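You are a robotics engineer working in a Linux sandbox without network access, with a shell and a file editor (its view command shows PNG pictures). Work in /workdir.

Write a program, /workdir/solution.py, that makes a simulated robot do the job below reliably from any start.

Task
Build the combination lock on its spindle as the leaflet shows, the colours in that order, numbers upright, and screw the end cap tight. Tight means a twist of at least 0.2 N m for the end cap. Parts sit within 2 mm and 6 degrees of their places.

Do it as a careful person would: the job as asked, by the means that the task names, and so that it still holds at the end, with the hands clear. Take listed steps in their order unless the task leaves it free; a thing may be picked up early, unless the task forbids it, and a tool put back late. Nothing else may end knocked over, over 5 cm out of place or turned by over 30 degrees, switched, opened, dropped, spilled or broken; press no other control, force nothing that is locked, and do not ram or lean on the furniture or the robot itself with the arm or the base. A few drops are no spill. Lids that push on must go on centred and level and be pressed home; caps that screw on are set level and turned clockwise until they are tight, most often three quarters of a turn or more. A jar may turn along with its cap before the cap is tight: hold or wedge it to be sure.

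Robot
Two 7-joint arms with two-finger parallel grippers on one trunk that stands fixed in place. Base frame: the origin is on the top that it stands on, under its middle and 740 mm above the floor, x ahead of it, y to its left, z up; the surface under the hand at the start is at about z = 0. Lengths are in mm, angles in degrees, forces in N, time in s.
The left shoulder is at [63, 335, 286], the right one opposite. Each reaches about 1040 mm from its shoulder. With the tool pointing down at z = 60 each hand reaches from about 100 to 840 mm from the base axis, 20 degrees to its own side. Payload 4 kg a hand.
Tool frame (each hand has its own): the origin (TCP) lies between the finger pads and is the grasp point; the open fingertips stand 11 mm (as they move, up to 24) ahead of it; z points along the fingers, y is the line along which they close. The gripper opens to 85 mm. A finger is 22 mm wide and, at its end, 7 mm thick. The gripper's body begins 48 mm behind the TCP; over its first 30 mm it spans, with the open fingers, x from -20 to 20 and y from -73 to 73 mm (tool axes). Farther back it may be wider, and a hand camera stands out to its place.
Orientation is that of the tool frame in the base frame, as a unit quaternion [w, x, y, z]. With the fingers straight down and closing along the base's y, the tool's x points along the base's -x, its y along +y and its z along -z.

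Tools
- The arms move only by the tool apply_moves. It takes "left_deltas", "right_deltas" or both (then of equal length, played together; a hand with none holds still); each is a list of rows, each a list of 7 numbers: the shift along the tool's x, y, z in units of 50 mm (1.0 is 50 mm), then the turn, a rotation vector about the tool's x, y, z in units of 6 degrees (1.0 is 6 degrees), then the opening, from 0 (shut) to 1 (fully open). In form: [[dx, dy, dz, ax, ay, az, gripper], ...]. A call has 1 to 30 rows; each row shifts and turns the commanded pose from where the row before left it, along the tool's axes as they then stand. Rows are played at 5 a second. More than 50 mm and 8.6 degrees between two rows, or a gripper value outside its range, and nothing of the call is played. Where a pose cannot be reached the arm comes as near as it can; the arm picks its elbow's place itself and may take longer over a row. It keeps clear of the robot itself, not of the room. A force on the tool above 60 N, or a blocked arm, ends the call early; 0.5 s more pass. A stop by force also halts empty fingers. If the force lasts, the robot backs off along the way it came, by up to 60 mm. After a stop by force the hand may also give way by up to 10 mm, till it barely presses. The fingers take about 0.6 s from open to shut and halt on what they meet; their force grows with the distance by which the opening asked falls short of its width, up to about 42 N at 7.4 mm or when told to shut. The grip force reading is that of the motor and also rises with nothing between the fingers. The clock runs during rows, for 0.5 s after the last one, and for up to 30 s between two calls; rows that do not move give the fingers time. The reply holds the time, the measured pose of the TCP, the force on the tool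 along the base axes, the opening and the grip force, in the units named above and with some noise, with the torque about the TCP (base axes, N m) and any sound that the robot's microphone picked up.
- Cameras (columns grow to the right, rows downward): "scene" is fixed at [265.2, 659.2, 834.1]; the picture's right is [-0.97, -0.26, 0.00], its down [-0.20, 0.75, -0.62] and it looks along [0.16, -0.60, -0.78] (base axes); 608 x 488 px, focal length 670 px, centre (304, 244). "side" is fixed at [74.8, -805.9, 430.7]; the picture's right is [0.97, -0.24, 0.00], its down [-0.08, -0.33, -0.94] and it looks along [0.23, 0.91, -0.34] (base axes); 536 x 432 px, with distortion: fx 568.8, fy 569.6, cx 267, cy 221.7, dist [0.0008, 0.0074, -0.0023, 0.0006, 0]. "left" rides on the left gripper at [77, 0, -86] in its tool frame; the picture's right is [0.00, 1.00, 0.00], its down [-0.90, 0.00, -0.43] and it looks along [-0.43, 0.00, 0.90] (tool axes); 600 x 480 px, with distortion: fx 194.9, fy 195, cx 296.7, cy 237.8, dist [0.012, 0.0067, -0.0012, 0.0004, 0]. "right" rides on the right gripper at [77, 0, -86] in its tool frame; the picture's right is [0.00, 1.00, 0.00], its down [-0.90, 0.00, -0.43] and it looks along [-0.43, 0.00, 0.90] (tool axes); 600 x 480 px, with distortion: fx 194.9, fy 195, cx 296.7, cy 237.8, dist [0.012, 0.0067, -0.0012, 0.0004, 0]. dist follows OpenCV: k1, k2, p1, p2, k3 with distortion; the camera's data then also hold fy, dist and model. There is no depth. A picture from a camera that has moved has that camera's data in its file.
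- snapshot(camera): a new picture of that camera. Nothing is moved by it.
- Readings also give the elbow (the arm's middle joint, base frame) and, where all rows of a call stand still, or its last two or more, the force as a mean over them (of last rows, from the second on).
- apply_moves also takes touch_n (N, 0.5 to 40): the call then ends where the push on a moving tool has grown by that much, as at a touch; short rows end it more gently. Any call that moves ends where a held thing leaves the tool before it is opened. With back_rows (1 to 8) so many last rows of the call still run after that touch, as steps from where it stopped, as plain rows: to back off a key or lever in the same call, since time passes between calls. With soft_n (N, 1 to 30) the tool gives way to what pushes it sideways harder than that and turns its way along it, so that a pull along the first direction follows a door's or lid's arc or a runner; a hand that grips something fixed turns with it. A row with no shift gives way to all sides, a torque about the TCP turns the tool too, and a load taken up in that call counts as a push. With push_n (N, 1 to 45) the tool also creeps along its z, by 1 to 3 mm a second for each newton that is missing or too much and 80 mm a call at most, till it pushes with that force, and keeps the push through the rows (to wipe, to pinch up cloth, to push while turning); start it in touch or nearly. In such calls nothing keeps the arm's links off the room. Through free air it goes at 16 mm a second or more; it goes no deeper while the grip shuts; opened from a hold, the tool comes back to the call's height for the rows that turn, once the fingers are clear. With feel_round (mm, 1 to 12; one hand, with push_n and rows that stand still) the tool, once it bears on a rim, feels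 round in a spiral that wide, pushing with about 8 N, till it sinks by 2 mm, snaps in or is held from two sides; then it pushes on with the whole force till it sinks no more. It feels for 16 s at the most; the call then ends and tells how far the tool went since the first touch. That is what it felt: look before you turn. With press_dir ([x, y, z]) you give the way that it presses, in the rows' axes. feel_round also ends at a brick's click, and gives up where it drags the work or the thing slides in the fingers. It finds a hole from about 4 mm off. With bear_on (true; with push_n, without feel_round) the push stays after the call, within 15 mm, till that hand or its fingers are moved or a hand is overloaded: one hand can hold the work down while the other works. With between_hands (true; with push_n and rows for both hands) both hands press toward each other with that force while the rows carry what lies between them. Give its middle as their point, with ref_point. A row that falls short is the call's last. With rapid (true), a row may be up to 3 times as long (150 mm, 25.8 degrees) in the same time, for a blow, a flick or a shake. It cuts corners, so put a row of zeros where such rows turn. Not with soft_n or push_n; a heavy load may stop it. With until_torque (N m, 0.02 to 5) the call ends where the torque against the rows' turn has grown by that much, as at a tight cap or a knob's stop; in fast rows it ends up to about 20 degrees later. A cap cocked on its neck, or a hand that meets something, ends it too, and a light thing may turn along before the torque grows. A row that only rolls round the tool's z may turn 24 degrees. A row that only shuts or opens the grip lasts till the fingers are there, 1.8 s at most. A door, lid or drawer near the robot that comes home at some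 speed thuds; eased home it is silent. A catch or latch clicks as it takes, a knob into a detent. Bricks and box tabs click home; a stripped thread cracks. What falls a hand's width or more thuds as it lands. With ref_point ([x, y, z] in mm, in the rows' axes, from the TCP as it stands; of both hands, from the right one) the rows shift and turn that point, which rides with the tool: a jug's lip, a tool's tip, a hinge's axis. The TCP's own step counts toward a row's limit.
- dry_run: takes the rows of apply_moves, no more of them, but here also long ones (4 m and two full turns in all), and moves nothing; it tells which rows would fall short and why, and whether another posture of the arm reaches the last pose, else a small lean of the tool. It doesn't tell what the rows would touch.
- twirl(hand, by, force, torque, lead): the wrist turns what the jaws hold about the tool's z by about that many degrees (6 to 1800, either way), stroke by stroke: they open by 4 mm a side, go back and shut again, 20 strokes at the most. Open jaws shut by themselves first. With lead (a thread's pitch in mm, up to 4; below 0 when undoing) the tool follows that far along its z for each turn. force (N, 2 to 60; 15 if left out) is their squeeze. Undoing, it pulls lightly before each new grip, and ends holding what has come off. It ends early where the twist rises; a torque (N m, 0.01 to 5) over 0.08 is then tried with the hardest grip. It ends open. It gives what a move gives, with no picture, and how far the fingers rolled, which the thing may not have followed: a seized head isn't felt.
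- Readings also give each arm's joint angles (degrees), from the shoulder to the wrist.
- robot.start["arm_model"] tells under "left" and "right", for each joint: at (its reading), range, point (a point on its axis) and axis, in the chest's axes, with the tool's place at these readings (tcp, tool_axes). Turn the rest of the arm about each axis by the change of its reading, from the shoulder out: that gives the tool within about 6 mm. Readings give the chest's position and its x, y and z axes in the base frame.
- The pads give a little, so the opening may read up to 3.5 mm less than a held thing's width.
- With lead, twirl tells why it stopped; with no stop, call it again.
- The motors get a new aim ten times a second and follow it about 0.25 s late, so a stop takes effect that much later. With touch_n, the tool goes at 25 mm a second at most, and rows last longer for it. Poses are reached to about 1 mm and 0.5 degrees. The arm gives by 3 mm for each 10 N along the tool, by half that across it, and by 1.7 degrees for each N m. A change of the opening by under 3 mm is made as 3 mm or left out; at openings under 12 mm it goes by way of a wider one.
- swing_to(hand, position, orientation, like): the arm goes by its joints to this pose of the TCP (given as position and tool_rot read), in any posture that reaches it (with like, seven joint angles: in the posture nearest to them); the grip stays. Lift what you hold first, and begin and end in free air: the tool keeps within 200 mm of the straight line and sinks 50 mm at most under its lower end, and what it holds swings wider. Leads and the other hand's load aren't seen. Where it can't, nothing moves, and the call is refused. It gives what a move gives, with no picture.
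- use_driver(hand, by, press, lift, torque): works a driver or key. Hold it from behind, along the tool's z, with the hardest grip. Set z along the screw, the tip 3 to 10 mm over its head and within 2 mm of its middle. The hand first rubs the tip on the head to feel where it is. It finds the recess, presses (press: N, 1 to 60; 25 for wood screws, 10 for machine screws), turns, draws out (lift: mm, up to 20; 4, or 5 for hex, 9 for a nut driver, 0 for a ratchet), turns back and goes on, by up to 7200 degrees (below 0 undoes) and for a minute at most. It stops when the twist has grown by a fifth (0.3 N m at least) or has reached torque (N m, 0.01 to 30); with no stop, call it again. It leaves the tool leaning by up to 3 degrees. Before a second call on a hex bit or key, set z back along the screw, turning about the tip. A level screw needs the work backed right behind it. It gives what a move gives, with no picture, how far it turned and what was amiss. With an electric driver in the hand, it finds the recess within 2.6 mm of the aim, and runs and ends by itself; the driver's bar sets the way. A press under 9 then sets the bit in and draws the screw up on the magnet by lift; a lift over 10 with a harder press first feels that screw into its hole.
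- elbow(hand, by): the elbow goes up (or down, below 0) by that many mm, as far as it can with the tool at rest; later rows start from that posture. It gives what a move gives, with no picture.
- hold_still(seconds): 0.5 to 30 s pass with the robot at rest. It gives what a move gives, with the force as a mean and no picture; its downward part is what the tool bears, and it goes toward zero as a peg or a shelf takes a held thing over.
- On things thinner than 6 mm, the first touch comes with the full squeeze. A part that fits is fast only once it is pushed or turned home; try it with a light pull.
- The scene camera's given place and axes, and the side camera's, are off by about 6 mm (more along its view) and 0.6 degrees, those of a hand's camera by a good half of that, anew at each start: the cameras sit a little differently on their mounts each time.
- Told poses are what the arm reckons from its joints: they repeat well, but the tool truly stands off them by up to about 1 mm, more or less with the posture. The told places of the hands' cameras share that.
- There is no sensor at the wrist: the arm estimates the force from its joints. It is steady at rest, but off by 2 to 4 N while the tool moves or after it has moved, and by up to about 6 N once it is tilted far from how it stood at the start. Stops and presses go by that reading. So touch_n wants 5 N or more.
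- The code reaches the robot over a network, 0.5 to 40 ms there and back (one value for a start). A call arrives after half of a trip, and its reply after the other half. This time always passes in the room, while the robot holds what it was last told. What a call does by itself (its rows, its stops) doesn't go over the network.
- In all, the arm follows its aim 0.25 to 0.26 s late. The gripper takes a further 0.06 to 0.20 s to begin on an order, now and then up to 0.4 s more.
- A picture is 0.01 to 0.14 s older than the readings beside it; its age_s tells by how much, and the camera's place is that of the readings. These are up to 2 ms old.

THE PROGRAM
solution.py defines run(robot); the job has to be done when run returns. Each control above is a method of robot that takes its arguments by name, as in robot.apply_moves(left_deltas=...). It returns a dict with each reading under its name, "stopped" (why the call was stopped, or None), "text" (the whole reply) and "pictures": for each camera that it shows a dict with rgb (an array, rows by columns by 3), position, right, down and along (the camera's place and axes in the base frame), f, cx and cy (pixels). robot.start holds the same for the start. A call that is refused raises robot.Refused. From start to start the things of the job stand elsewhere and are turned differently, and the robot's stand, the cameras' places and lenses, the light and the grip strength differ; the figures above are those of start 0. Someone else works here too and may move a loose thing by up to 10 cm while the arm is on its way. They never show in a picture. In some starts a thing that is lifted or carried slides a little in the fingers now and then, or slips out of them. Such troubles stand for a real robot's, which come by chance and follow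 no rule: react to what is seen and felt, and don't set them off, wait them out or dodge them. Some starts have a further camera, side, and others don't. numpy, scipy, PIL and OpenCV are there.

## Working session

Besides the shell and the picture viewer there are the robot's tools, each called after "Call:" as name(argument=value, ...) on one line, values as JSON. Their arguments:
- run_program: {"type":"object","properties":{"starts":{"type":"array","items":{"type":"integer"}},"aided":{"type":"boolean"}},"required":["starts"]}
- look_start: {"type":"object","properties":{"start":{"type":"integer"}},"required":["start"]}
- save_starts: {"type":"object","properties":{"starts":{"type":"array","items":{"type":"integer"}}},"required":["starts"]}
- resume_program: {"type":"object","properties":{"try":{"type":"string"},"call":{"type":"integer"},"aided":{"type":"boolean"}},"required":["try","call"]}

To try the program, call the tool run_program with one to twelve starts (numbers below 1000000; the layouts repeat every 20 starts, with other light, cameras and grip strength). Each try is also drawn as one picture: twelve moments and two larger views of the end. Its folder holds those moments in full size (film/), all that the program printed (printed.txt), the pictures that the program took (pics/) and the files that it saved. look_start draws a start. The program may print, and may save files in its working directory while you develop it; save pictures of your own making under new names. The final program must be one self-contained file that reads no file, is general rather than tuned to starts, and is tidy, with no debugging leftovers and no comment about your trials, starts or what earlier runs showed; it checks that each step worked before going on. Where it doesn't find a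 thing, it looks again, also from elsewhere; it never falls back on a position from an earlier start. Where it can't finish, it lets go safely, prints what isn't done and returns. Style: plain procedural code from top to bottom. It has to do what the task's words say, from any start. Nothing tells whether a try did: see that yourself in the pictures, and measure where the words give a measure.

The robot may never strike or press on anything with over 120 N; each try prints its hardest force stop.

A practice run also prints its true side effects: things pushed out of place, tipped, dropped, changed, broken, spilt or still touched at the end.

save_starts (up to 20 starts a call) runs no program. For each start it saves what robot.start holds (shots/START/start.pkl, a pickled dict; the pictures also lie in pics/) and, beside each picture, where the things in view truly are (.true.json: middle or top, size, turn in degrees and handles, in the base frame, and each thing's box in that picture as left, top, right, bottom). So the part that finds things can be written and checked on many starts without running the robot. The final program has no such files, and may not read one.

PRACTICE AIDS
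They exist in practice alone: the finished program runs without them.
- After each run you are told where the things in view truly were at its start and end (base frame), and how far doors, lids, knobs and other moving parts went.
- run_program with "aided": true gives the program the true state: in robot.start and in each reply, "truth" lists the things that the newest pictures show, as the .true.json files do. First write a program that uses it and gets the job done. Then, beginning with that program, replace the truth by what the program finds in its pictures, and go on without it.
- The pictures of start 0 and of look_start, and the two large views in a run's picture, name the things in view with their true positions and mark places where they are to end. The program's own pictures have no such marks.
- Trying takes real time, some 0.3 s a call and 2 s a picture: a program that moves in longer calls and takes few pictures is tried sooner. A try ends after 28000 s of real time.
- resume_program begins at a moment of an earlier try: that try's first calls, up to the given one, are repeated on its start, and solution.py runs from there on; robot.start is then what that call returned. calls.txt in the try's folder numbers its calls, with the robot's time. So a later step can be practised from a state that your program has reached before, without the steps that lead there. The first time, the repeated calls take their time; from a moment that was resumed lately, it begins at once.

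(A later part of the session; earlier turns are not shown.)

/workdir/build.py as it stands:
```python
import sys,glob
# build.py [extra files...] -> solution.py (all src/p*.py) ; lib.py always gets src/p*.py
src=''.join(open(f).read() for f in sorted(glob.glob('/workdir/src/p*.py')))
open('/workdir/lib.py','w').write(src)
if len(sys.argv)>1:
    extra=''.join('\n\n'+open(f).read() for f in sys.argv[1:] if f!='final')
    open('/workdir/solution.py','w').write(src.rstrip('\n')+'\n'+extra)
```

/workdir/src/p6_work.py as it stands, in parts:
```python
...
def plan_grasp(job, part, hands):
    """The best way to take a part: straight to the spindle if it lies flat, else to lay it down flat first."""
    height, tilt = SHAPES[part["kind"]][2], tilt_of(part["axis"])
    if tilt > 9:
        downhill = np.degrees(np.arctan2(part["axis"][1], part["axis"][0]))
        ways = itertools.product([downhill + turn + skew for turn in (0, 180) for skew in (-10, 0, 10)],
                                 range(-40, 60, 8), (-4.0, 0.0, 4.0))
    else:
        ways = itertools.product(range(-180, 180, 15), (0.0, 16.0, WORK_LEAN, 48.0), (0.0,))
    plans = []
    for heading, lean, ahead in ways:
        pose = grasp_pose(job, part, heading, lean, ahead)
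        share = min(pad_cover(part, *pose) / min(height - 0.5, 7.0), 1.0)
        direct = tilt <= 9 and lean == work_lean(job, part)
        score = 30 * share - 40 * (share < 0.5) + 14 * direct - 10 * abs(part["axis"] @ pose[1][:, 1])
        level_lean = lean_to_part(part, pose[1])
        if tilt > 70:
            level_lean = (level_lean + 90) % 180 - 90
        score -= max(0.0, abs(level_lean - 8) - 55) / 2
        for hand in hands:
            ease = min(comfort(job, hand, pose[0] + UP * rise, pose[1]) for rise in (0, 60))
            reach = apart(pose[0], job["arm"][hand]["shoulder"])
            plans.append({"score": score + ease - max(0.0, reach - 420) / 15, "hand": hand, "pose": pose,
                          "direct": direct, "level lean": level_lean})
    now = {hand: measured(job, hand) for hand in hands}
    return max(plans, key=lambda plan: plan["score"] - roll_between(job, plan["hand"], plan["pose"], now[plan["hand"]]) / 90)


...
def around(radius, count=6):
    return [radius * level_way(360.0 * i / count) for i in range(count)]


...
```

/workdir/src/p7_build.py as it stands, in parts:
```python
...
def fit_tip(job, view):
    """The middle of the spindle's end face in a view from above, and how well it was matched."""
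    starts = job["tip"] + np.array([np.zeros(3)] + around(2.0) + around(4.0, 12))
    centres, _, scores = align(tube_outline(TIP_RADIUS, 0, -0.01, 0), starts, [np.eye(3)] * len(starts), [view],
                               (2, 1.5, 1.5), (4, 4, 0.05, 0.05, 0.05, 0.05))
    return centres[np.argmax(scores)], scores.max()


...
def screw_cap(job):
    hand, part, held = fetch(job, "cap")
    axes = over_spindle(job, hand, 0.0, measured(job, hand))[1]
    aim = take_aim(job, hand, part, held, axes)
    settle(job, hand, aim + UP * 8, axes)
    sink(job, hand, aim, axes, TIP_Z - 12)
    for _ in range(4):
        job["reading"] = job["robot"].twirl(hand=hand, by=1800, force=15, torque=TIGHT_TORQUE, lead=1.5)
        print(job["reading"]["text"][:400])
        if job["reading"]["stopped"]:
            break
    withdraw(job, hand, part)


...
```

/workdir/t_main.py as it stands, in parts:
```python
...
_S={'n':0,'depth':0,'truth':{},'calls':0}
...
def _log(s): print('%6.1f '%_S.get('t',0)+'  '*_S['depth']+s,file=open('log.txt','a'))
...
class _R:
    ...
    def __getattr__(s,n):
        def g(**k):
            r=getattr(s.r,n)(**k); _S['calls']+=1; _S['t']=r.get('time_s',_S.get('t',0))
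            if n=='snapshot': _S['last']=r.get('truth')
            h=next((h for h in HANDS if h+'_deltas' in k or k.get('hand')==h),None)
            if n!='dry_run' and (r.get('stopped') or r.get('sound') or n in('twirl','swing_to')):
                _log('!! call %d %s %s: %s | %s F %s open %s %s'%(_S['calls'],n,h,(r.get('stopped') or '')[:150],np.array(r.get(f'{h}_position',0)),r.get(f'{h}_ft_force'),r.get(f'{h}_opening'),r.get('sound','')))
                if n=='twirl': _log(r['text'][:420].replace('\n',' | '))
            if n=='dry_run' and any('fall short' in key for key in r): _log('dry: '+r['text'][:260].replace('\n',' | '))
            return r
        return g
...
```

```bash
cd /workdir; cut -c1-230 runs/011_start19/log.txt | awk 'NR<62 || NR>268'; grep -c . runs/011_start19/log.txt; grep -E '!!|dry' runs/011_start19/log.txt | cut -c1-250; grep -v '^left\|^right\|^time' runs/011_start19/printed.txt
```

```text
   0.0 survey (call 0)
  40.3   mounts ([ 2.36  0.56 -7.02  0.05  0.02 -0.11], [ 0.57 -1.73 -0.76 -0.07  0.03  0.19]) (0.88, 0.93) tip [283.4 -30.7 138.3]
  40.3   <green [ 223.3 -313.9   14.3] tilt 0 s 0.83> <red [ 333.6 -279.2   13.8] tilt 0 s 0.82> <yellow [ 397.6 -287.3   13.8] tilt 0 s 0.79> <spacer [397.1 208.5  18.2] tilt 0 s 0.77> <orange [ 234.7 -191.6   14.5] tilt 0 s 0.76
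  67.5 read_colours  view7 = (1.00, (blue, yellow, red, green, orange))
  67.5 ==== hub (call 48)
  67.5 plan_grasp  <hub [213.6 200.6  14.9] tilt 0 s 0.68> (left, right) = <plan right [216.3 195.9  39.2] h120/l33 direct True ll 33 s 46>
  94.8 identify  (view8, view9) [213.62 200.6   14.9 ] (hub) True = (<hub [213.9 201.   15.3] tilt 0 s 0.63>)
  94.8 examine  right <hub [213.9 201.   15.3] tilt 0 s 0.63> ([216.35 195.88  39.18], h120/l33) = True
  94.8 plan_grasp  <hub [213.9 201.   15.3] tilt 0 s 0.63> (right) = <plan right [216.6 196.3  39.6] h120/l33 direct True ll 33 s 46>
  94.8 > take  <hub [213.9 201.   15.3] tilt 0 s 0.63> <plan right [216.6 196.3  39.6] h120/l33 direct True ll 33 s 46>
  99.1   refit view10 <hub [213.9 201.   15.3] tilt 0 s 0.63> (3, 3, 0.30, 1, 1, 1) .. = ([213.79 200.87  15.3 ], [-0.  0.  1.], 0.68)
 105.2 < take = [-8.65 -0.   23.34]
 105.2 over_spindle  right 33.00 ([215.5 197.3  69.4], h120/l33) = (11.89, h120/l33)
 105.2 > take_aim  right <hub [213.9 201.   15.3] tilt 0 s 0.63> [-8.65 -0.   23.34] h120/l33
 109.0   refit view11 <hub [294.6 -49.  157.5] tilt 0 s 0.63> (2, 2, 0.50, 1, 1, 1) .. = ([294.49 -48.38 157.56], [ 0. -0.  1.], 0.62)
 109.0   fit_tip  view11 = ([287.03 -31.11 138.32], 0.66)
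 109.0 < take_aim = [289.14 -35.13 167.76]
 109.0 > thread  right <hub [213.9 201.   15.3] tilt 0 s 0.63> [289.14 -35.13 167.76] h120/l33 43.30
 120.1   sink  right [289.14 -35.13 167.76] h120/l33 43.30 = 44.24
 120.1 < thread = 44.24
 124.6 refit view12 <hub [287.  -31.1  49. ] tilt 0 s 0.63> (0.50, 0.50, 4, 2, 2, 2) .. = ([287.3  -31.09  53.07], [ 0.01 -0.    1.  ], 0.64)
 124.6 level_on_spindle  right <hub [213.9 201.   15.3] tilt 0 s 0.63> 43.00 = (47.07, 0.64)
 124.6 ==== blue (call 91)
 124.6 plan_grasp  <blue [ 295.8 -153.7   14.7] tilt 0 s 0.69> (left, right) = <plan left [ 299.2 -150.3   38. ] h-135/l33 direct True ll 33 s 47>
 150.1 identify  (view13, view14) [ 295.78 -153.73   14.75] (ring) True = (<blue [ 296.  -154.4   15.8] tilt 0 s 0.68>)
 150.1 examine  left <blue [ 296.  -154.4   15.8] tilt 0 s 0.68> ([ 299.17 -150.33   38.03], h-135/l33) = True
 150.1 plan_grasp  <blue [ 296.  -154.4   15.8] tilt 0 s 0.68> (left) = <plan left [ 299.4 -151.    39. ] h-135/l33 direct True ll 33 s 47>
 150.1 > take  <blue [ 296.  -154.4   15.8] tilt 0 s 0.68> <plan left [ 299.4 -151.    39. ] h-135/l33 direct True ll 33 s 47>
 152.9   refit view15 <blue [ 296.  -154.4   15.8] tilt 0 s 0.68> (3, 3, 0.30, 1, 1, 1) .. = ([ 295.74 -154.57   15.75], [ 0. -0.  1.], 0.76)
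 157.8 < take = [-8.65 -0.   22.14]
 157.8 over_spindle  left 33.00 ([ 300.  -151.1   70. ], h-135/l33) = (11.96, h-140/l33)
 157.8 > take_aim  left <blue [ 296.  -154.4   15.8] tilt 0 s 0.68> [-8.65 -0.   22.14] h-140/l33
 161.5   refit view16 <blue [307.2 -14.4 156.6] tilt 0 s 0.68> (2, 2, 0.50, 1, 1, 1) .. = ([307.5  -14.03 156.57], [-0. -0.  1.], 0.48)
 161.5   fit_tip  view16 = ([283.3  -29.79 138.5 ], 0.66)
 161.5 < take_aim = [287.2  -26.87 167.23]
 161.5 > thread  left <blue [ 296.  -154.4   15.8] tilt 0 s 0.68> [287.2  -26.87 167.23] h-140/l33 43.30
 175.4   !! call 128 apply_moves left: stopped in row 12 (left hand): the force on the tool changed by as much as was asked; the commanded pose now lies on the row's line, as far along as t | [285.4 -27.7  73.3] F [2.4, -1.0, 3.2]
 176.1   sink  left [287.2  -26.87 167.23] h-140/l33 43.30 = 44.57
 176.1 < thread = 44.57
 180.0 refit view17 <blue [283.3 -29.8  49. ] tilt 0 s 0.68> (0.50, 0.50, 4, 2, 2, 2) .. = ([283.55 -30.09  48.4 ], [ 0.   -0.01  1.  ], 0.41)
 180.0 level_on_spindle  left <blue [ 296.  -154.4   15.8] tilt 0 s 0.68> 43.00 = (42.40, 0.41)
 180.0 ==== spacer (call 133)
 180.0 plan_grasp  <spacer [397.1 208.5  18.2] tilt 0 s 0.77> (left, right) = <plan left [399.6 212.8  37.2] h-120/l33 direct True ll 33 s 53>
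 186.0 identify  (view18, view19) [397.13 208.45  18.19] (spacer) True = (<spacer [393.5 209.1  18.3] tilt 0 s 0.66>)
 186.0 examine  left <spacer [393.5 209.1  18.3] tilt 0 s 0.66> ([399.61 212.76  37.24], h-120/l33) = True
 186.0 plan_grasp  <spacer [393.5 209.1  18.3] tilt 0 s 0.66> (left) = <plan left [396.  213.5  37.3] h-120/l33 direct True ll 33 s 53>
 186.0 > take  <spacer [393.5 209.1  18.3] tilt 0 s 0.66> <plan left [396.  213.5  37.3] h-120/l33 direct True ll 33 s 53>
 189.7   refit view20 <spacer [393.5 209.1  18.3] tilt 0 s 0.66> (3, 3, 0.30, 1, 1, 1) .. = ([393.53 209.08  18.29], [-0. -0.  1.], 0.76)
 196.1 < take = [-6.2  -0.   18.69]
 196.1 over_spindle  left 33.00 ([396.  212.4  67.7], h-120/l33) = (11.89, h-180/l33)
 196.1 > take_aim  left <spacer [393.5 209.1  18.3] tilt 0 s 0.66> [-6.2  -0.   18.69] h-180/l33
 200.0   refit view21 <spacer [309.5 -30.1 152.1] tilt 0 s 0.66> (2, 2, 0.50, 1, 1, 1) .. = ([310.28 -30.24 152.18], [-0.  0.  1.], 0.61)
 200.0   fit_tip  view21 = ([283.29 -29.66 138.5 ], 0.64)
 200.0 < take_aim = [287.82 -29.12 158.52]
 200.0 > thread  left <spacer [393.5 209.1  18.3] tilt 0 s 0.66> [287.82 -29.12 158.52] h-180/l33 59.70
 213.2   sink  left [287.82 -29.12 158.52] h-180/l33 59.70 = 61.08
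 213.2 < thread = 61.08
 216.9 refit view22 <spacer [283.3 -29.7  56.7] tilt 0 s 0.66> (0.50, 0.50, 4, 2, 2, 2) .. = ([283.54 -29.4   63.81], [0. 0. 1.], 0.57)
 216.9 level_on_spindle  left <spacer [393.5 209.1  18.3] tilt 0 s 0.66> 55.20 = (62.31, 0.57)
 216.9 ==== hub (call 166)
 216.9 plan_grasp  <hub [237.8 153.4  14.4] tilt 0 s 0.66> (left, right) = <plan right [240.5 148.7  38.7] h120/l33 direct True ll 33 s 49>
 789.8 > thread  left <orange [ 234.7 -192.2   15.9] tilt 0 s 0.65> [286.87 -25.59 167.48] h-130/l33 104.90
 797.7   sink  left [286.87 -25.59 167.48] h-130/l33 104.90 = 105.92
 797.7 < thread = 105.92
 800.8 refit view88 <orange [283.  -29.3 110.6] tilt 0 s 0.65> (0.50, 0.50, 4, 2, 2, 2) .. = ([283.38 -29.61 112.74], [ 0.01 -0.    1.  ], 0.52)
 800.8 level_on_spindle  left <orange [ 234.7 -192.2   15.9] tilt 0 s 0.65> 104.60 = (106.74, 0.52)
 800.8 ==== collar (call 689)
 800.8 plan_grasp  <collar [423.3 -72.3  14.5] tilt 0 s 0.72> (left, right) = <plan right [423.3 -77.1  38.2] h90/l33 direct True ll 33 s 49>
 828.8 identify  (view89, view90) [423.35 -72.31  14.45] (collar) True = (<collar [427.7 -73.4  13.8] tilt 0 s 0.65>)
 828.8 examine  right <collar [427.7 -73.4  13.8] tilt 0 s 0.65> ([423.35 -77.11  38.23], h90/l33) = True
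 828.8 plan_grasp  <collar [427.7 -73.4  13.8] tilt 0 s 0.65> (right) = <plan right [427.7 -78.2  37.6] h90/l33 direct True ll 33 s 49>
 828.8 > take  <collar [427.7 -73.4  13.8] tilt 0 s 0.65> <plan right [427.7 -78.2  37.6] h90/l33 direct True ll 33 s 49>
 831.9   refit view91 <collar [427.7 -73.4  13.8] tilt 0 s 0.65> (3, 3, 0.30, 1, 1, 1) .. = ([427.62 -74.09  13.8 ], [0. 0. 1.], 0.57)
 836.9 < take = [-8.93 -0.   22.56]
 836.9 over_spindle  right 33.00 ([426.6 -77.4  67.6], h90/l33) = (11.97, h160/l33)
 836.9 > take_aim  right <collar [427.7 -73.4  13.8] tilt 0 s 0.65> [-8.93 -0.   22.56] h160/l33
 841.1   refit view92 <collar [310.6 -40.2 156.9] tilt 0 s 0.65> (2, 2, 0.50, 1, 1, 1) .. = ([309.79 -40.38 156.95], [-0. -0.  1.], 0.58)
 841.1   fit_tip  view92 = ([286.94 -30.5  138.5 ], 0.62)
 841.1 < take_aim = [291.05 -30.82 166.85]
 841.1 > thread  right <collar [427.7 -73.4  13.8] tilt 0 s 0.65> [291.05 -30.82 166.85] h160/l33 117.10
 848.9   sink  right [291.05 -30.82 166.85] h160/l33 117.10 = 117.35
 848.9 < thread = 117.35
 851.8 refit view93 <collar [286.9 -30.5 122.3] tilt 0 s 0.65> (0.50, 0.50, 4, 2, 2, 2) .. = ([286.69 -30.25 122.64], [-0.01  0.01  1.  ], 0.51)
 851.8 level_on_spindle  right <collar [427.7 -73.4  13.8] tilt 0 s 0.65> 116.80 = (117.14, 0.51)
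 851.8 > screw_cap 
 851.8   plan_grasp  <cap [ 409.5 -214.2   18.6] tilt 0 s 0.71> (left, right) = <plan right [ 409.5 -214.2   36.4] h165/l0 direct True ll 0 s 56>
 857.4   identify  (view94, view95) [ 409.47 -214.23   18.56] (cap) True = (<cap [ 414.1 -215.4   18.4] tilt 0 s 0.61>)
 857.4   examine  right <cap [ 414.1 -215.4   18.4] tilt 0 s 0.61> ([ 409.47 -214.23   36.38], h165/l0) = True
 857.4   plan_grasp  <cap [ 414.1 -215.4   18.4] tilt 0 s 0.61> (right) = <plan right [ 414.1 -215.4   36.3] h165/l0 direct True ll 0 s 56>
 857.4   > take  <cap [ 414.1 -215.4   18.4] tilt 0 s 0.61> <plan right [ 414.1 -215.4   36.3] h165/l0 direct True ll 0 s 56>
 858.7     refit view96 <cap [ 414.1 -215.4   18.4] tilt 0 s 0.61> (3, 3, 0.30, 1, 1, 1) .. = ([ 414.55 -215.41   18.45], [-0. -0.  1.], 0.58)
 865.0   < take = [ 0.    0.   17.82]
 865.0   over_spindle  right 0.00 ([ 413.8 -213.7   67.4], h165/l-0) = (11.99, h-160/l0)
 865.0   > take_aim  right <cap [ 414.1 -215.4   18.4] tilt 0 s 0.61> [ 0.    0.   17.82] h-160/l0
 868.0     refit view97 <cap [311.8 -22.1 160.4] tilt 0 s 0.61> (2, 2, 0.50, 1, 1, 1) .. = ([311.08 -22.25 160.31], [-0. -0.  1.], 0.56)
 868.0     fit_tip  view97 = ([286.52 -30.55 138.5 ], 0.34)
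 868.0   < take_aim = [286.25 -29.3  165.29]
 872.5   !! call 760 apply_moves right: stopped in row 7 (right hand): the force on the tool changed by as much as was asked; the commanded pose now lies on the row's line, as far along as t | [286.6 -29.7 161.3] F [0.6, -0.5, 1.3
 873.7   !! call 761 apply_moves right: stopped in row 3 (right hand): the force on the tool changed by as much as was asked; the commanded pose now lies on the row's line, as far along as t | [286.6 -29.7 161.3] F [0.3, 0.0, 1.4]
 873.7   sink  right [286.25 -29.3  165.29] h-160/l0 126.50 = 134.51
 939.7   !! call 762 twirl right:  | [286.2 -29.3 156.8] F [-0.5, 0.3, 2.2] open 50.4 
 939.7   time_s: 939.7 | left_position: [429.6, 559.9, 350.3] | left_tool_rot: [-0.003, 1.0, 0.002, -0.001] | left_ft_force: [2.5, -2.3, 0.6] | left_mean force: [2.45, -2.27, 0.66] | left_ft_torque: [0.41, 0.39, -0.12] | left_open
 966.5   !! call 763 twirl right: the twist at the wrist rose to the torque asked for | [286.9 -29.5 156.1] F [0.0, 0.7, 0.6] open 50.4 
 966.5   time_s: 966.5 | left_position: [429.6, 559.9, 350.3] | left_tool_rot: [-0.003, 1.0, 0.002, -0.001] | left_ft_force: [2.4, -2.2, 0.8] | left_mean force: [2.46, -2.24, 0.74] | left_ft_torque: [0.39, 0.38, -0.12] | left_open
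 968.3 < screw_cap = None
312
 175.4   !! call 128 apply_moves left: stopped in row 12 (left hand): the force on the tool changed by as much as was asked; the commanded pose now lies on the row's line, as far along as t | [285.4 -27.7  73.3] F [2.4, -1.0, 3.2] open 36.9 
 234.7 dry: right hand would fall short: row 9 (row 9: joint 6 at its end (1 is at the shoulder); short by 20.0 mm and 7.0 degrees; no clear posture reaches the last pose from here; it does with the tool turned by [10.0, 0.0, -11.0] degrees about the
 662.1   !! call 562 apply_moves left: stopped in row 21 (left hand): the force on the tool changed by as much as was asked; the commanded pose now lies on the row's line, as far along as t | [285.2 -25.9 129.2] F [2.1, -3.2, -0.7] open 37.2 
 872.5   !! call 760 apply_moves right: stopped in row 7 (right hand): the force on the tool changed by as much as was asked; the commanded pose now lies on the row's line, as far along as t | [286.6 -29.7 161.3] F [0.6, -0.5, 1.3] open 33.2 
 873.7   !! call 761 apply_moves right: stopped in row 3 (right hand): the force on the tool changed by as much as was asked; the commanded pose now lies on the row's line, as far along as t | [286.6 -29.7 161.3] F [0.3, 0.0, 1.4] open 33.2 
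 939.7   !! call 762 twirl right:  | [286.2 -29.3 156.8] F [-0.5, 0.3, 2.2] open 50.4 
 966.5   !! call 763 twirl right: the twist at the wrist rose to the torque asked for | [286.9 -29.5 156.1] F [0.0, 0.7, 0.6] open 50.4 
sim 978.6 cpu 56 pics 97 calls 773
```

View /workdir/runs/011_start19/film.png

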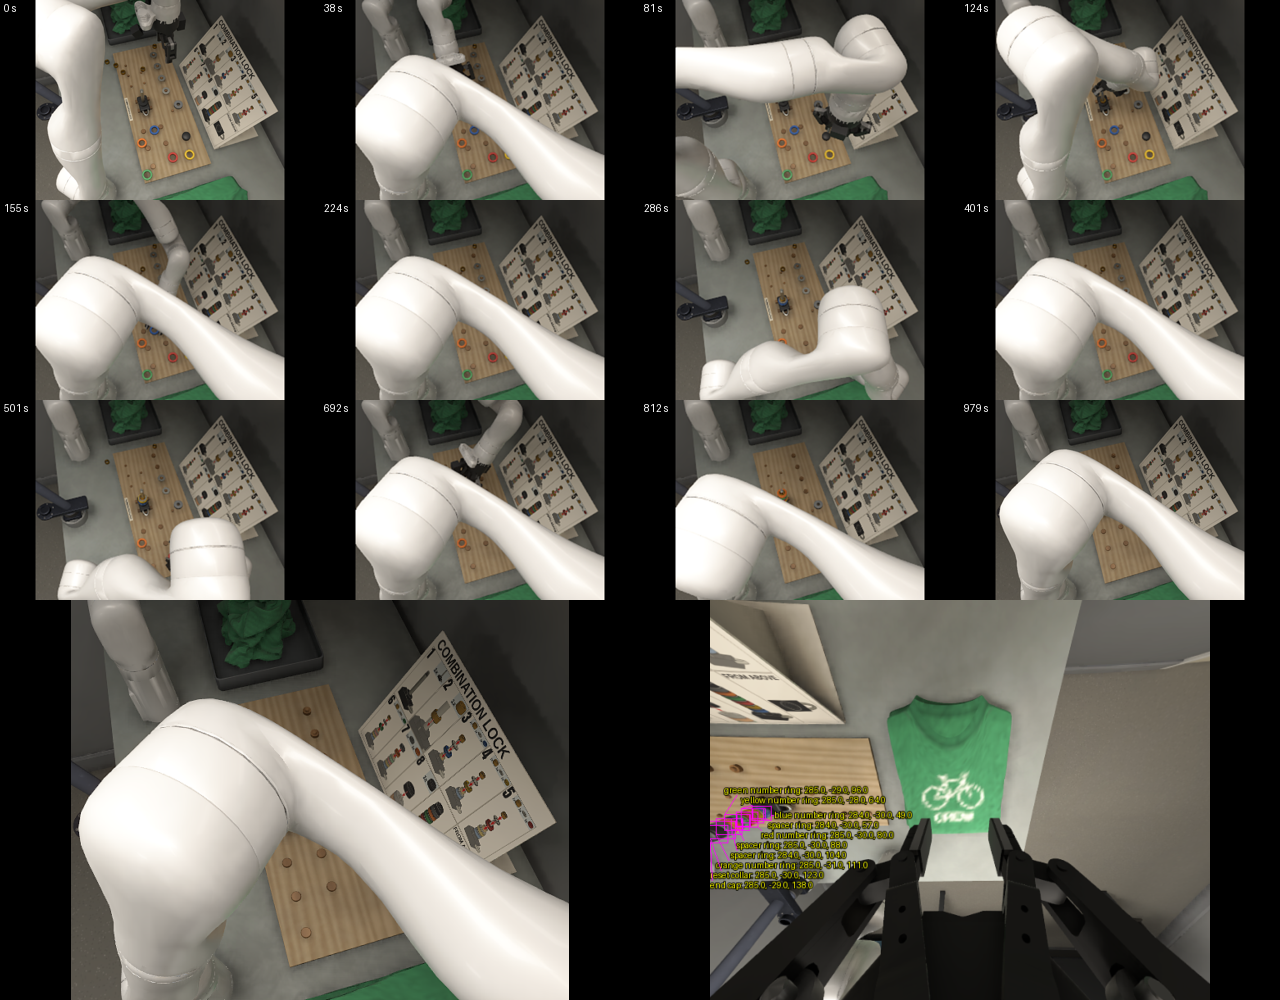

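```bash
cd /workdir && ls runs/011_start19 | grep -v '^v[0-9]'; ls runs/011_start19/film | head -20; du -sh runs; df -h . | tail -1; tail -12 runs/011_start19/calls.txt | cut -c1-200; grep -E 'level_on|fit_tip|< thread|plan_grasp.*left, right' runs/011_start19/log.txt | sed -E 's/<(hub|spacer|blue|yellow|red|green|orange|collar|cap) [^>]*>/\1/' | cut -c1-130
```

```text
calls.txt
film
film.png
log.txt
pics
printed.txt
solution.py
00_0s.png
01_38s.png
02_81s.png
03_124s.png
04_155s.png
05_224s.png
06_286s.png
07_401s.png
08_501s.png
09_692s.png
10_812s.png
11_979s.png
881M	runs
/dev/vda        252G  2.5G   79G   4% /
762 939.7 s twirl
763 966.5 s twirl
764 967.4 s apply_moves
765 968.3 s apply_moves
766 968.4 s dry_run
767 971.6 s apply_moves
768 971.6 s dry_run
769 974.7 s apply_moves
770 976.4 s elbow
771 976.4 s dry_run
772 977.8 s apply_moves
773 978.6 s elbow
  67.5 plan_grasp  hub (left, right) = <plan right [216.3 195.9  39.2] h120/l33 direct True ll 33 s 46>
 109.0   fit_tip  view11 = ([287.03 -31.11 138.32], 0.66)
 120.1 < thread = 44.24
 124.6 level_on_spindle  right hub 43.00 = (47.07, 0.64)
 124.6 plan_grasp  blue (left, right) = <plan left [ 299.2 -150.3   38. ] h-135/l33 direct True ll 33 s 47>
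 161.5   fit_tip  view16 = ([283.3  -29.79 138.5 ], 0.66)
 176.1 < thread = 44.57
 180.0 level_on_spindle  left blue 43.00 = (42.40, 0.41)
 180.0 plan_grasp  spacer (left, right) = <plan left [399.6 212.8  37.2] h-120/l33 direct True ll 33 s 53>
 200.0   fit_tip  view21 = ([283.29 -29.66 138.5 ], 0.64)
 213.2 < thread = 61.08
 216.9 level_on_spindle  left spacer 55.20 = (62.31, 0.57)
 216.9 plan_grasp  hub (left, right) = <plan right [240.5 148.7  38.7] h120/l33 direct True ll 33 s 49>
 259.5   fit_tip  view26 = ([286.64 -31.29 138.5 ], 0.49)
 272.2 < thread = 58.87
 276.1 level_on_spindle  right hub 58.40 = (62.09, 0.52)
 276.1 plan_grasp  yellow (left, right) = <plan right [ 398.8 -292.    37.1] h105/l33 direct True ll 33 s 50>
 286.2 plan_grasp  yellow (left, right) = <plan right [ 403.2 -293.5   38.3] h105/l33 direct True ll 33 s 50>
 322.4 plan_grasp  yellow (left, right) = <plan right [ 425.3 -263.2   37.5] h105/l33 direct True ll 33 s 54>
 375.6   fit_tip  view42 = ([287.07 -29.89 138.5 ], 0.49)
 388.5 < thread = 59.19
 392.4 level_on_spindle  right yellow 58.40 = (58.94, 0.52)
 392.4 plan_grasp  spacer (left, right) = <plan left [399.4 144.8  37.2] h-120/l33 direct True ll 33 s 56>
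 427.9   fit_tip  view47 = ([283.19 -29.65 138.5 ], 0.63)
 438.9 < thread = 77.62
 442.7 level_on_spindle  left spacer 70.60 = (78.87, 0.58)
 442.7 plan_grasp  hub (left, right) = <plan left [332.5 149.2  39.1] h-135/l33 direct True ll 33 s 48>
 462.9   fit_tip  view52 = ([282.65 -28.49 138.5 ], 0.41)
 473.9 < thread = 74.16
 477.7 level_on_spindle  left hub 73.80 = (73.40, 0.46)
 477.7 plan_grasp  red (left, right) = <plan right [ 335.8 -283.3   37.5] h120/l33 direct True ll 33 s 40>
 512.5   fit_tip  view57 = ([286.38 -30.43 138.5 ], 0.37)
 523.5 < thread = 75.57
 527.2 level_on_spindle  right red 73.80 = (81.16, 0.42)
 527.2 plan_grasp  spacer (left, right) = <plan left [398.1  76.9  37.7] h-105/l33 direct True ll 33 s 56>
 562.1   fit_tip  view62 = ([282.83 -29.71 138.5 ], 0.63)
 572.0 < thread = 91.46
 575.4 level_on_spindle  left spacer 86.00 = (90.26, 0.61)
 575.4 plan_grasp  hub (left, right) = <plan left [416.9 254.   39.1] h90/l33 direct True ll 33 s 53>
 606.6   fit_tip  view67 = ([283.28 -29.89 138.5 ], 0.42)
 616.6 < thread = 89.90
 619.9 level_on_spindle  left hub 89.20 = (92.98, 0.49)
 619.9 plan_grasp  green (left, right) = <plan left [ 225.7 -310.    37.5] h-120/l33 direct True ll 33 s 39>
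 652.8   fit_tip  view72 = ([283.27 -29.84 138.5 ], 0.46)
 663.6 < thread = 89.65
 667.0 level_on_spindle  left green 89.20 = (92.56, 0.38)
 667.0 plan_grasp  spacer (left, right) = <plan left [398.    8.9  37.9] h-105/l33 direct True ll 33 s 53>
 690.7   fit_tip  view77 = ([283.02 -29.54 138.5 ], 0.57)
 699.4 < thread = 106.75
 702.5 level_on_spindle  left spacer 101.40 = (106.08, 0.65)
 702.5 plan_grasp  hub (left, right) = <plan right [180.5 233.4  29.9] h120/l33 direct True ll 33 s 44>
 738.5   fit_tip  view82 = ([286.64 -31.24 138.5 ], 0.49)
 746.9 < thread = 105.11
 750.0 level_on_spindle  right hub 104.60 = (110.30, 0.55)
 750.0 plan_grasp  orange (left, right) = <plan left [ 236.9 -187.6   38.2] h-120/l33 direct True ll 33 s 46>
 789.8   fit_tip  view87 = ([283.02 -29.35 138.5 ], 0.45)
 797.7 < thread = 105.92
 800.8 level_on_spindle  left orange 104.60 = (106.74, 0.52)
 800.8 plan_grasp  collar (left, right) = <plan right [423.3 -77.1  38.2] h90/l33 direct True ll 33 s 49>
 841.1   fit_tip  view92 = ([286.94 -30.5  138.5 ], 0.62)
 848.9 < thread = 117.35
 851.8 level_on_spindle  right collar 116.80 = (117.14, 0.51)
 851.8   plan_grasp  cap (left, right) = <plan right [ 409.5 -214.2   36.4] h165/l0 direct True ll 0 s 56>
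 868.0     fit_tip  view97 = ([286.52 -30.55 138.5 ], 0.34)
```

```bash
cd /workdir && python3 - <<'E'
p='src/p7_build.py'; s=open(p).read()
s=s.replace('        print(job["reading"]["text"][:400])\n','')
s=s.replace('around(2.0) + around(4.0, 12))','around(2.0) + around(4.0, 12) + around(6.0, 16))')
open(p,'w').write(s)
p='src/p6_work.py'; s=open(p).read()
s=s.replace('max(0.0, reach - 420) / 15','max(0.0, reach - 400) / 12')
open(p,'w').write(s)
p='t_main.py'; s=open(p).read()
s=s.replace("""                if n=='twirl': _log(r['text'][:420].replace('\\n',' | '))""","""                if n=='twirl': _log(str({a:b for a,b in r.items() if not a.startswith(('left','right','chest','text','pictures','truth'))})+str(r[h+'_ft_torque']))""")
s=s.replace("""            if n=='snapshot': _S['last']=r.get('truth')
""","""            if n=='snapshot':
                _S['last']=r.get('truth')
                for t in _S['last'] or []:
                    key=(t['name'],tuple(np.round(np.array(t['centre'])/6)))
                    if key not in _S['truth'] and _S['n']>6 and t['centre'][2]<35 and not any(a[0]==key[0] and np.abs(np.subtract(a[1],key[1])).max()<2 for a in _S['truth']): _log('TRUTH new %s %s tilt %s'%(t['name'],t['centre'],t['tilt']))
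                    _S['truth'][key]=1
""")
s=s.replace("(r.get('stopped') or '')[:150]","(r.get('stopped') or '')[:95]")
open(p,'w').write(s)
E
python3 build.py t_main.py
cat > lg.sh <<'E'
#!/bin/bash
# short view of a run's log: only the unusual lines
for d in "$@"; do echo "##### $d"; grep -E '!!|dry|TRUTH|survey|lay_flat|= False|= None|Traceback|Error|rolled' $d/log.txt | grep -v 'screw_cap = None' | sed -E 's/the force on the tool changed by as much as was asked[^|]*/touch /; s/stopped in row [0-9]+ \((left|right) hand\): //; s/apply_moves //' | cut -c1-${W:-170}; done
E
chmod +x lg.sh
```

```text
(no output)
```

Call:
run_program(starts=[1,2,8,9], aided=true)

```text
start 1: the program ran to its end; ended at 1269 s after 1078 calls; force stops 0; side effects: none; picture: runs/012_start1/film.png
truly, at the start (base frame, mm): code hub middle [278.0, 93.0, 15.0], turned 61.0 degrees; blue number ring middle [278.0, -234.0, 15.0], turned 54.0 degrees; spacer ring middle [345.0, 259.0, 19.0], turned -90.0 degrees; code hub middle [290.0, 300.0, 15.0], turned 5.0 degrees; yellow number ring middle [157.0, -270.0, 14.0], turned 84.0 degrees; spacer ring middle [345.0, 191.0, 19.0], turned -90.0 degrees; code hub middle [179.0, 77.0, 15.0], turned 80.0 degrees; red number ring middle [351.0, -241.0, 15.0], turned 110.0 degrees; spacer ring middle [345.0, 123.0, 19.0], turned -90.0 degrees; code hub middle [221.0, 356.0, 6.0], turned -151.0 degrees; green number ring middle [263.0, -135.0, 15.0], turned -153.0 degrees; spacer ring middle [345.0, 55.0, 19.0], turned -90.0 degrees; code hub middle [177.0, 131.0, 15.0], turned 31.0 degrees; orange number ring middle [191.0, -126.0, 15.0], turned 38.0 degrees; reset collar middle [370.0, -44.0, 15.0], turned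 -105.0 degrees; end cap middle [397.0, -128.0, 19.0], turned 136.0 degrees
truly, at the end (base frame, mm): code hub middle [234.0, 20.0, 49.0], turned 51.0 degrees; blue number ring middle [234.0, 19.0, 49.0], turned 17.0 degrees; spacer ring middle [234.0, 20.0, 88.0], turned -131.0 degrees; code hub middle [234.0, 20.0, 95.0], turned 30.0 degrees; yellow number ring middle [233.0, 20.0, 64.0], turned 133.0 degrees; spacer ring middle [234.0, 19.0, 72.0], turned -117.0 degrees; code hub middle [234.0, 19.0, 65.0], turned -135.0 degrees; red number ring middle [234.0, 20.0, 80.0], turned 162.0 degrees; spacer ring middle [234.0, 19.0, 57.0], turned -121.0 degrees; code hub middle [234.0, 20.0, 111.0], turned 140.0 degrees; green number ring middle [234.0, 19.0, 95.0], turned -173.0 degrees; spacer ring middle [234.0, 19.0, 103.0], turned -116.0 degrees; code hub middle [234.0, 20.0, 80.0], turned 27.0 degrees; orange number ring middle [235.0, 20.0, 111.0], turned 38.0 degrees; reset collar middle [234.0, 20.0, 123.0], turned 146.0 degrees; end cap middle [283.0, 182.0, 25.0], turned 134.0 degrees
sim 1269.0 cpu 71 pics 125 calls 1078

start 2: the program ran to its end; ended at 1364 s after 1054 calls; force stops 0; side effects: none; picture: runs/012_start2/film.png
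truly, at the start (base frame, mm): code hub middle [204.0, -63.0, 12.0], turned -23.0 degrees; blue number ring middle [278.0, -380.0, 15.0], turned -115.0 degrees; spacer ring middle [395.0, 159.0, 19.0], turned -90.0 degrees; code hub middle [359.0, 217.0, 15.0], turned 171.0 degrees; yellow number ring middle [340.0, -341.0, 15.0], turned 108.0 degrees; spacer ring middle [395.0, 91.0, 19.0], turned -90.0 degrees; code hub middle [218.0, 189.0, 15.0], turned 0.0 degrees; red number ring middle [260.0, 52.0, 15.0], turned -170.0 degrees; spacer ring middle [395.0, 23.0, 19.0], turned -90.0 degrees; code hub middle [310.0, 61.0, 15.0], turned -170.0 degrees; green number ring middle [226.0, -169.0, 15.0], turned 83.0 degrees; spacer ring middle [395.0, -45.0, 19.0], turned -90.0 degrees; code hub middle [484.0, 160.0, 11.0], turned 56.0 degrees; orange number ring middle [198.0, -287.0, 11.0], turned 51.0 degrees; reset collar middle [426.0, -292.0, 15.0], turned -19.0 degrees; end cap middle [467.0, 12.0, 19.0], turned 167.0 degrees
truly, at the end (base frame, mm): code hub middle [286.0, -80.0, 96.0], turned -26.0 degrees; blue number ring middle [285.0, -78.0, 49.0], turned -94.0 degrees; spacer ring middle [285.0, -79.0, 72.0], turned -159.0 degrees; code hub middle [285.0, -79.0, 49.0], turned 106.0 degrees; yellow number ring middle [285.0, -78.0, 64.0], turned 143.0 degrees; spacer ring middle [284.0, -79.0, 57.0], turned -173.0 degrees; code hub middle [285.0, -79.0, 65.0], turned 28.0 degrees; red number ring middle [285.0, -78.0, 80.0], turned -179.0 degrees; spacer ring middle [285.0, -80.0, 103.0], turned -156.0 degrees; code hub middle [285.0, -79.0, 80.0], turned 137.0 degrees; green number ring middle [285.0, -79.0, 95.0], turned 93.0 degrees; spacer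 ring middle [286.0, -80.0, 88.0], turned -51.0 degrees; code hub middle [347.0, 60.0, 20.0], turned 68.0 degrees; orange number ring middle [198.0, -286.0, 11.0], turned 50.0 degrees; reset collar middle [426.0, -292.0, 15.0], turned -19.0 degrees; end cap middle [466.0, 12.0, 19.0], turned 167.0 degrees
Not done: the hub could not be found or picked up. Still to fit: orange, hub, collar, cap.
sim 1364.1 cpu 286 pics 147 calls 1054

start 8: the program ran to its end; ended at 388 s after 329 calls; force stops 0; side effects: none; picture: runs/012_start8/film.png
truly, at the start (base frame, mm): code hub middle [281.0, -105.0, 15.0], turned 17.0 degrees; blue number ring middle [332.0, -375.0, 15.0], turned 124.0 degrees; spacer ring middle [345.0, 109.0, 19.0], turned -90.0 degrees; code hub middle [208.0, -47.0, 15.0], turned -58.0 degrees; yellow number ring middle [150.0, -159.0, 12.0], turned -71.0 degrees; spacer ring middle [345.0, 41.0, 19.0], turned -90.0 degrees; code hub middle [152.0, -54.0, 11.0], turned 168.0 degrees; red number ring middle [226.0, -266.0, 15.0], turned 6.0 degrees; spacer ring middle [345.0, -27.0, 19.0], turned -90.0 degrees; code hub middle [153.0, 75.0, 11.0], turned -50.0 degrees; green number ring middle [188.0, -349.0, 15.0], turned 139.0 degrees; spacer ring middle [345.0, -95.0, 19.0], turned -90.0 degrees; code hub middle [90.0, -205.0, 6.0], turned 144.0 degrees; orange number ring middle [248.0, -324.0, 15.0], turned 93.0 degrees; reset collar middle [337.0, -226.0, 15.0], turned 19.0 degrees; end cap middle [427.0, -145.0, 16.0], turned -123.0 degrees
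truly, at the end (base frame, mm): code hub middle [281.0, -105.0, 15.0], turned 17.0 degrees; blue number ring middle [332.0, -375.0, 15.0], turned 124.0 degrees; spacer ring middle [345.0, 109.0, 19.0], turned -90.0 degrees; code hub middle [211.0, 4.0, 15.0], turned -27.0 degrees; yellow number ring middle [150.0, -159.0, 12.0], turned -71.0 degrees; spacer ring middle [345.0, 41.0, 19.0], turned -90.0 degrees; code hub middle [152.0, -54.0, 11.0], turned 169.0 degrees; red number ring middle [226.0, -266.0, 15.0], turned 6.0 degrees; spacer ring middle [345.0, -27.0, 19.0], turned -90.0 degrees; code hub middle [153.0, 75.0, 11.0], turned -50.0 degrees; green number ring middle [188.0, -349.0, 15.0], turned 139.0 degrees; spacer ring middle [345.0, -95.0, 19.0], turned -90.0 degrees; code hub middle [276.0, -213.0, 20.0], turned -58.0 degrees; orange number ring middle [248.0, -324.0, 15.0], turned 93.0 degrees; reset collar middle [337.0, -226.0, 15.0], turned 19.0 degrees; end cap middle [427.0, -145.0, 16.0], turned -123.0 degrees
Not done: the hub could not be found or picked up. Still to fit: hub, red, spacer, hub, orange, spacer, hub, yellow, spacer, hub, green, spacer, hub, blue, collar, cap.
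sim 388.1 cpu 34 pics 43 calls 329

start 9: the program ran to its end; ended at 1203 s after 910 calls; force stops 0; side effects: none; picture: runs/012_start9/film.png
truly, at the start (base frame, mm): code hub middle [186.0, 286.0, 15.0], turned 78.0 degrees; blue number ring middle [169.0, -5.0, 15.0], turned 62.0 degrees; spacer ring middle [345.0, 260.0, 19.0], turned -90.0 degrees; code hub middle [181.0, 100.0, 15.0], turned 103.0 degrees; yellow number ring middle [158.0, -241.0, 15.0], turned 50.0 degrees; spacer ring middle [345.0, 192.0, 19.0], turned -90.0 degrees; code hub middle [282.0, 285.0, 15.0], turned -78.0 degrees; red number ring middle [207.0, -166.0, 15.0], turned 113.0 degrees; spacer ring middle [345.0, 124.0, 19.0], turned -90.0 degrees; code hub middle [393.0, 309.0, 15.0], turned -169.0 degrees; green number ring middle [336.0, -242.0, 15.0], turned -166.0 degrees; spacer ring middle [345.0, 56.0, 19.0], turned -90.0 degrees; code hub middle [343.0, 308.0, 15.0], turned 74.0 degrees; orange number ring middle [273.0, -213.0, 15.0], turned 169.0 degrees; reset collar middle [423.0, 4.0, 13.0], turned 58.0 degrees; end cap middle [429.0, 218.0, 15.0], turned -3.0 degrees
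truly, at the end (base frame, mm): code hub middle [236.0, 20.0, 80.0], turned 89.0 degrees; blue number ring middle [236.0, 20.0, 49.0], turned 59.0 degrees; spacer ring middle [235.0, 20.0, 104.0], turned -130.0 degrees; code hub middle [235.0, 20.0, 49.0], turned 117.0 degrees; yellow number ring middle [236.0, 21.0, 65.0], turned 109.0 degrees; spacer ring middle [235.0, 19.0, 73.0], turned -111.0 degrees; code hub middle [236.0, 20.0, 96.0], turned -52.0 degrees; red number ring middle [236.0, 20.0, 80.0], turned 94.0 degrees; spacer ring middle [235.0, 20.0, 88.0], turned -116.0 degrees; code hub middle [235.0, 20.0, 111.0], turned 125.0 degrees; green number ring middle [235.0, 20.0, 96.0], turned -114.0 degrees; spacer ring middle [235.0, 19.0, 57.0], turned -125.0 degrees; code hub middle [236.0, 20.0, 65.0], turned 13.0 degrees; orange number ring middle [235.0, 20.0, 111.0], turned 133.0 degrees; reset collar middle [236.0, 20.0, 123.0], turned 73.0 degrees; end cap middle [236.0, 20.0, 138.0], turned 19.0 degrees
sim 1202.7 cpu 183 pics 117 calls 910
```

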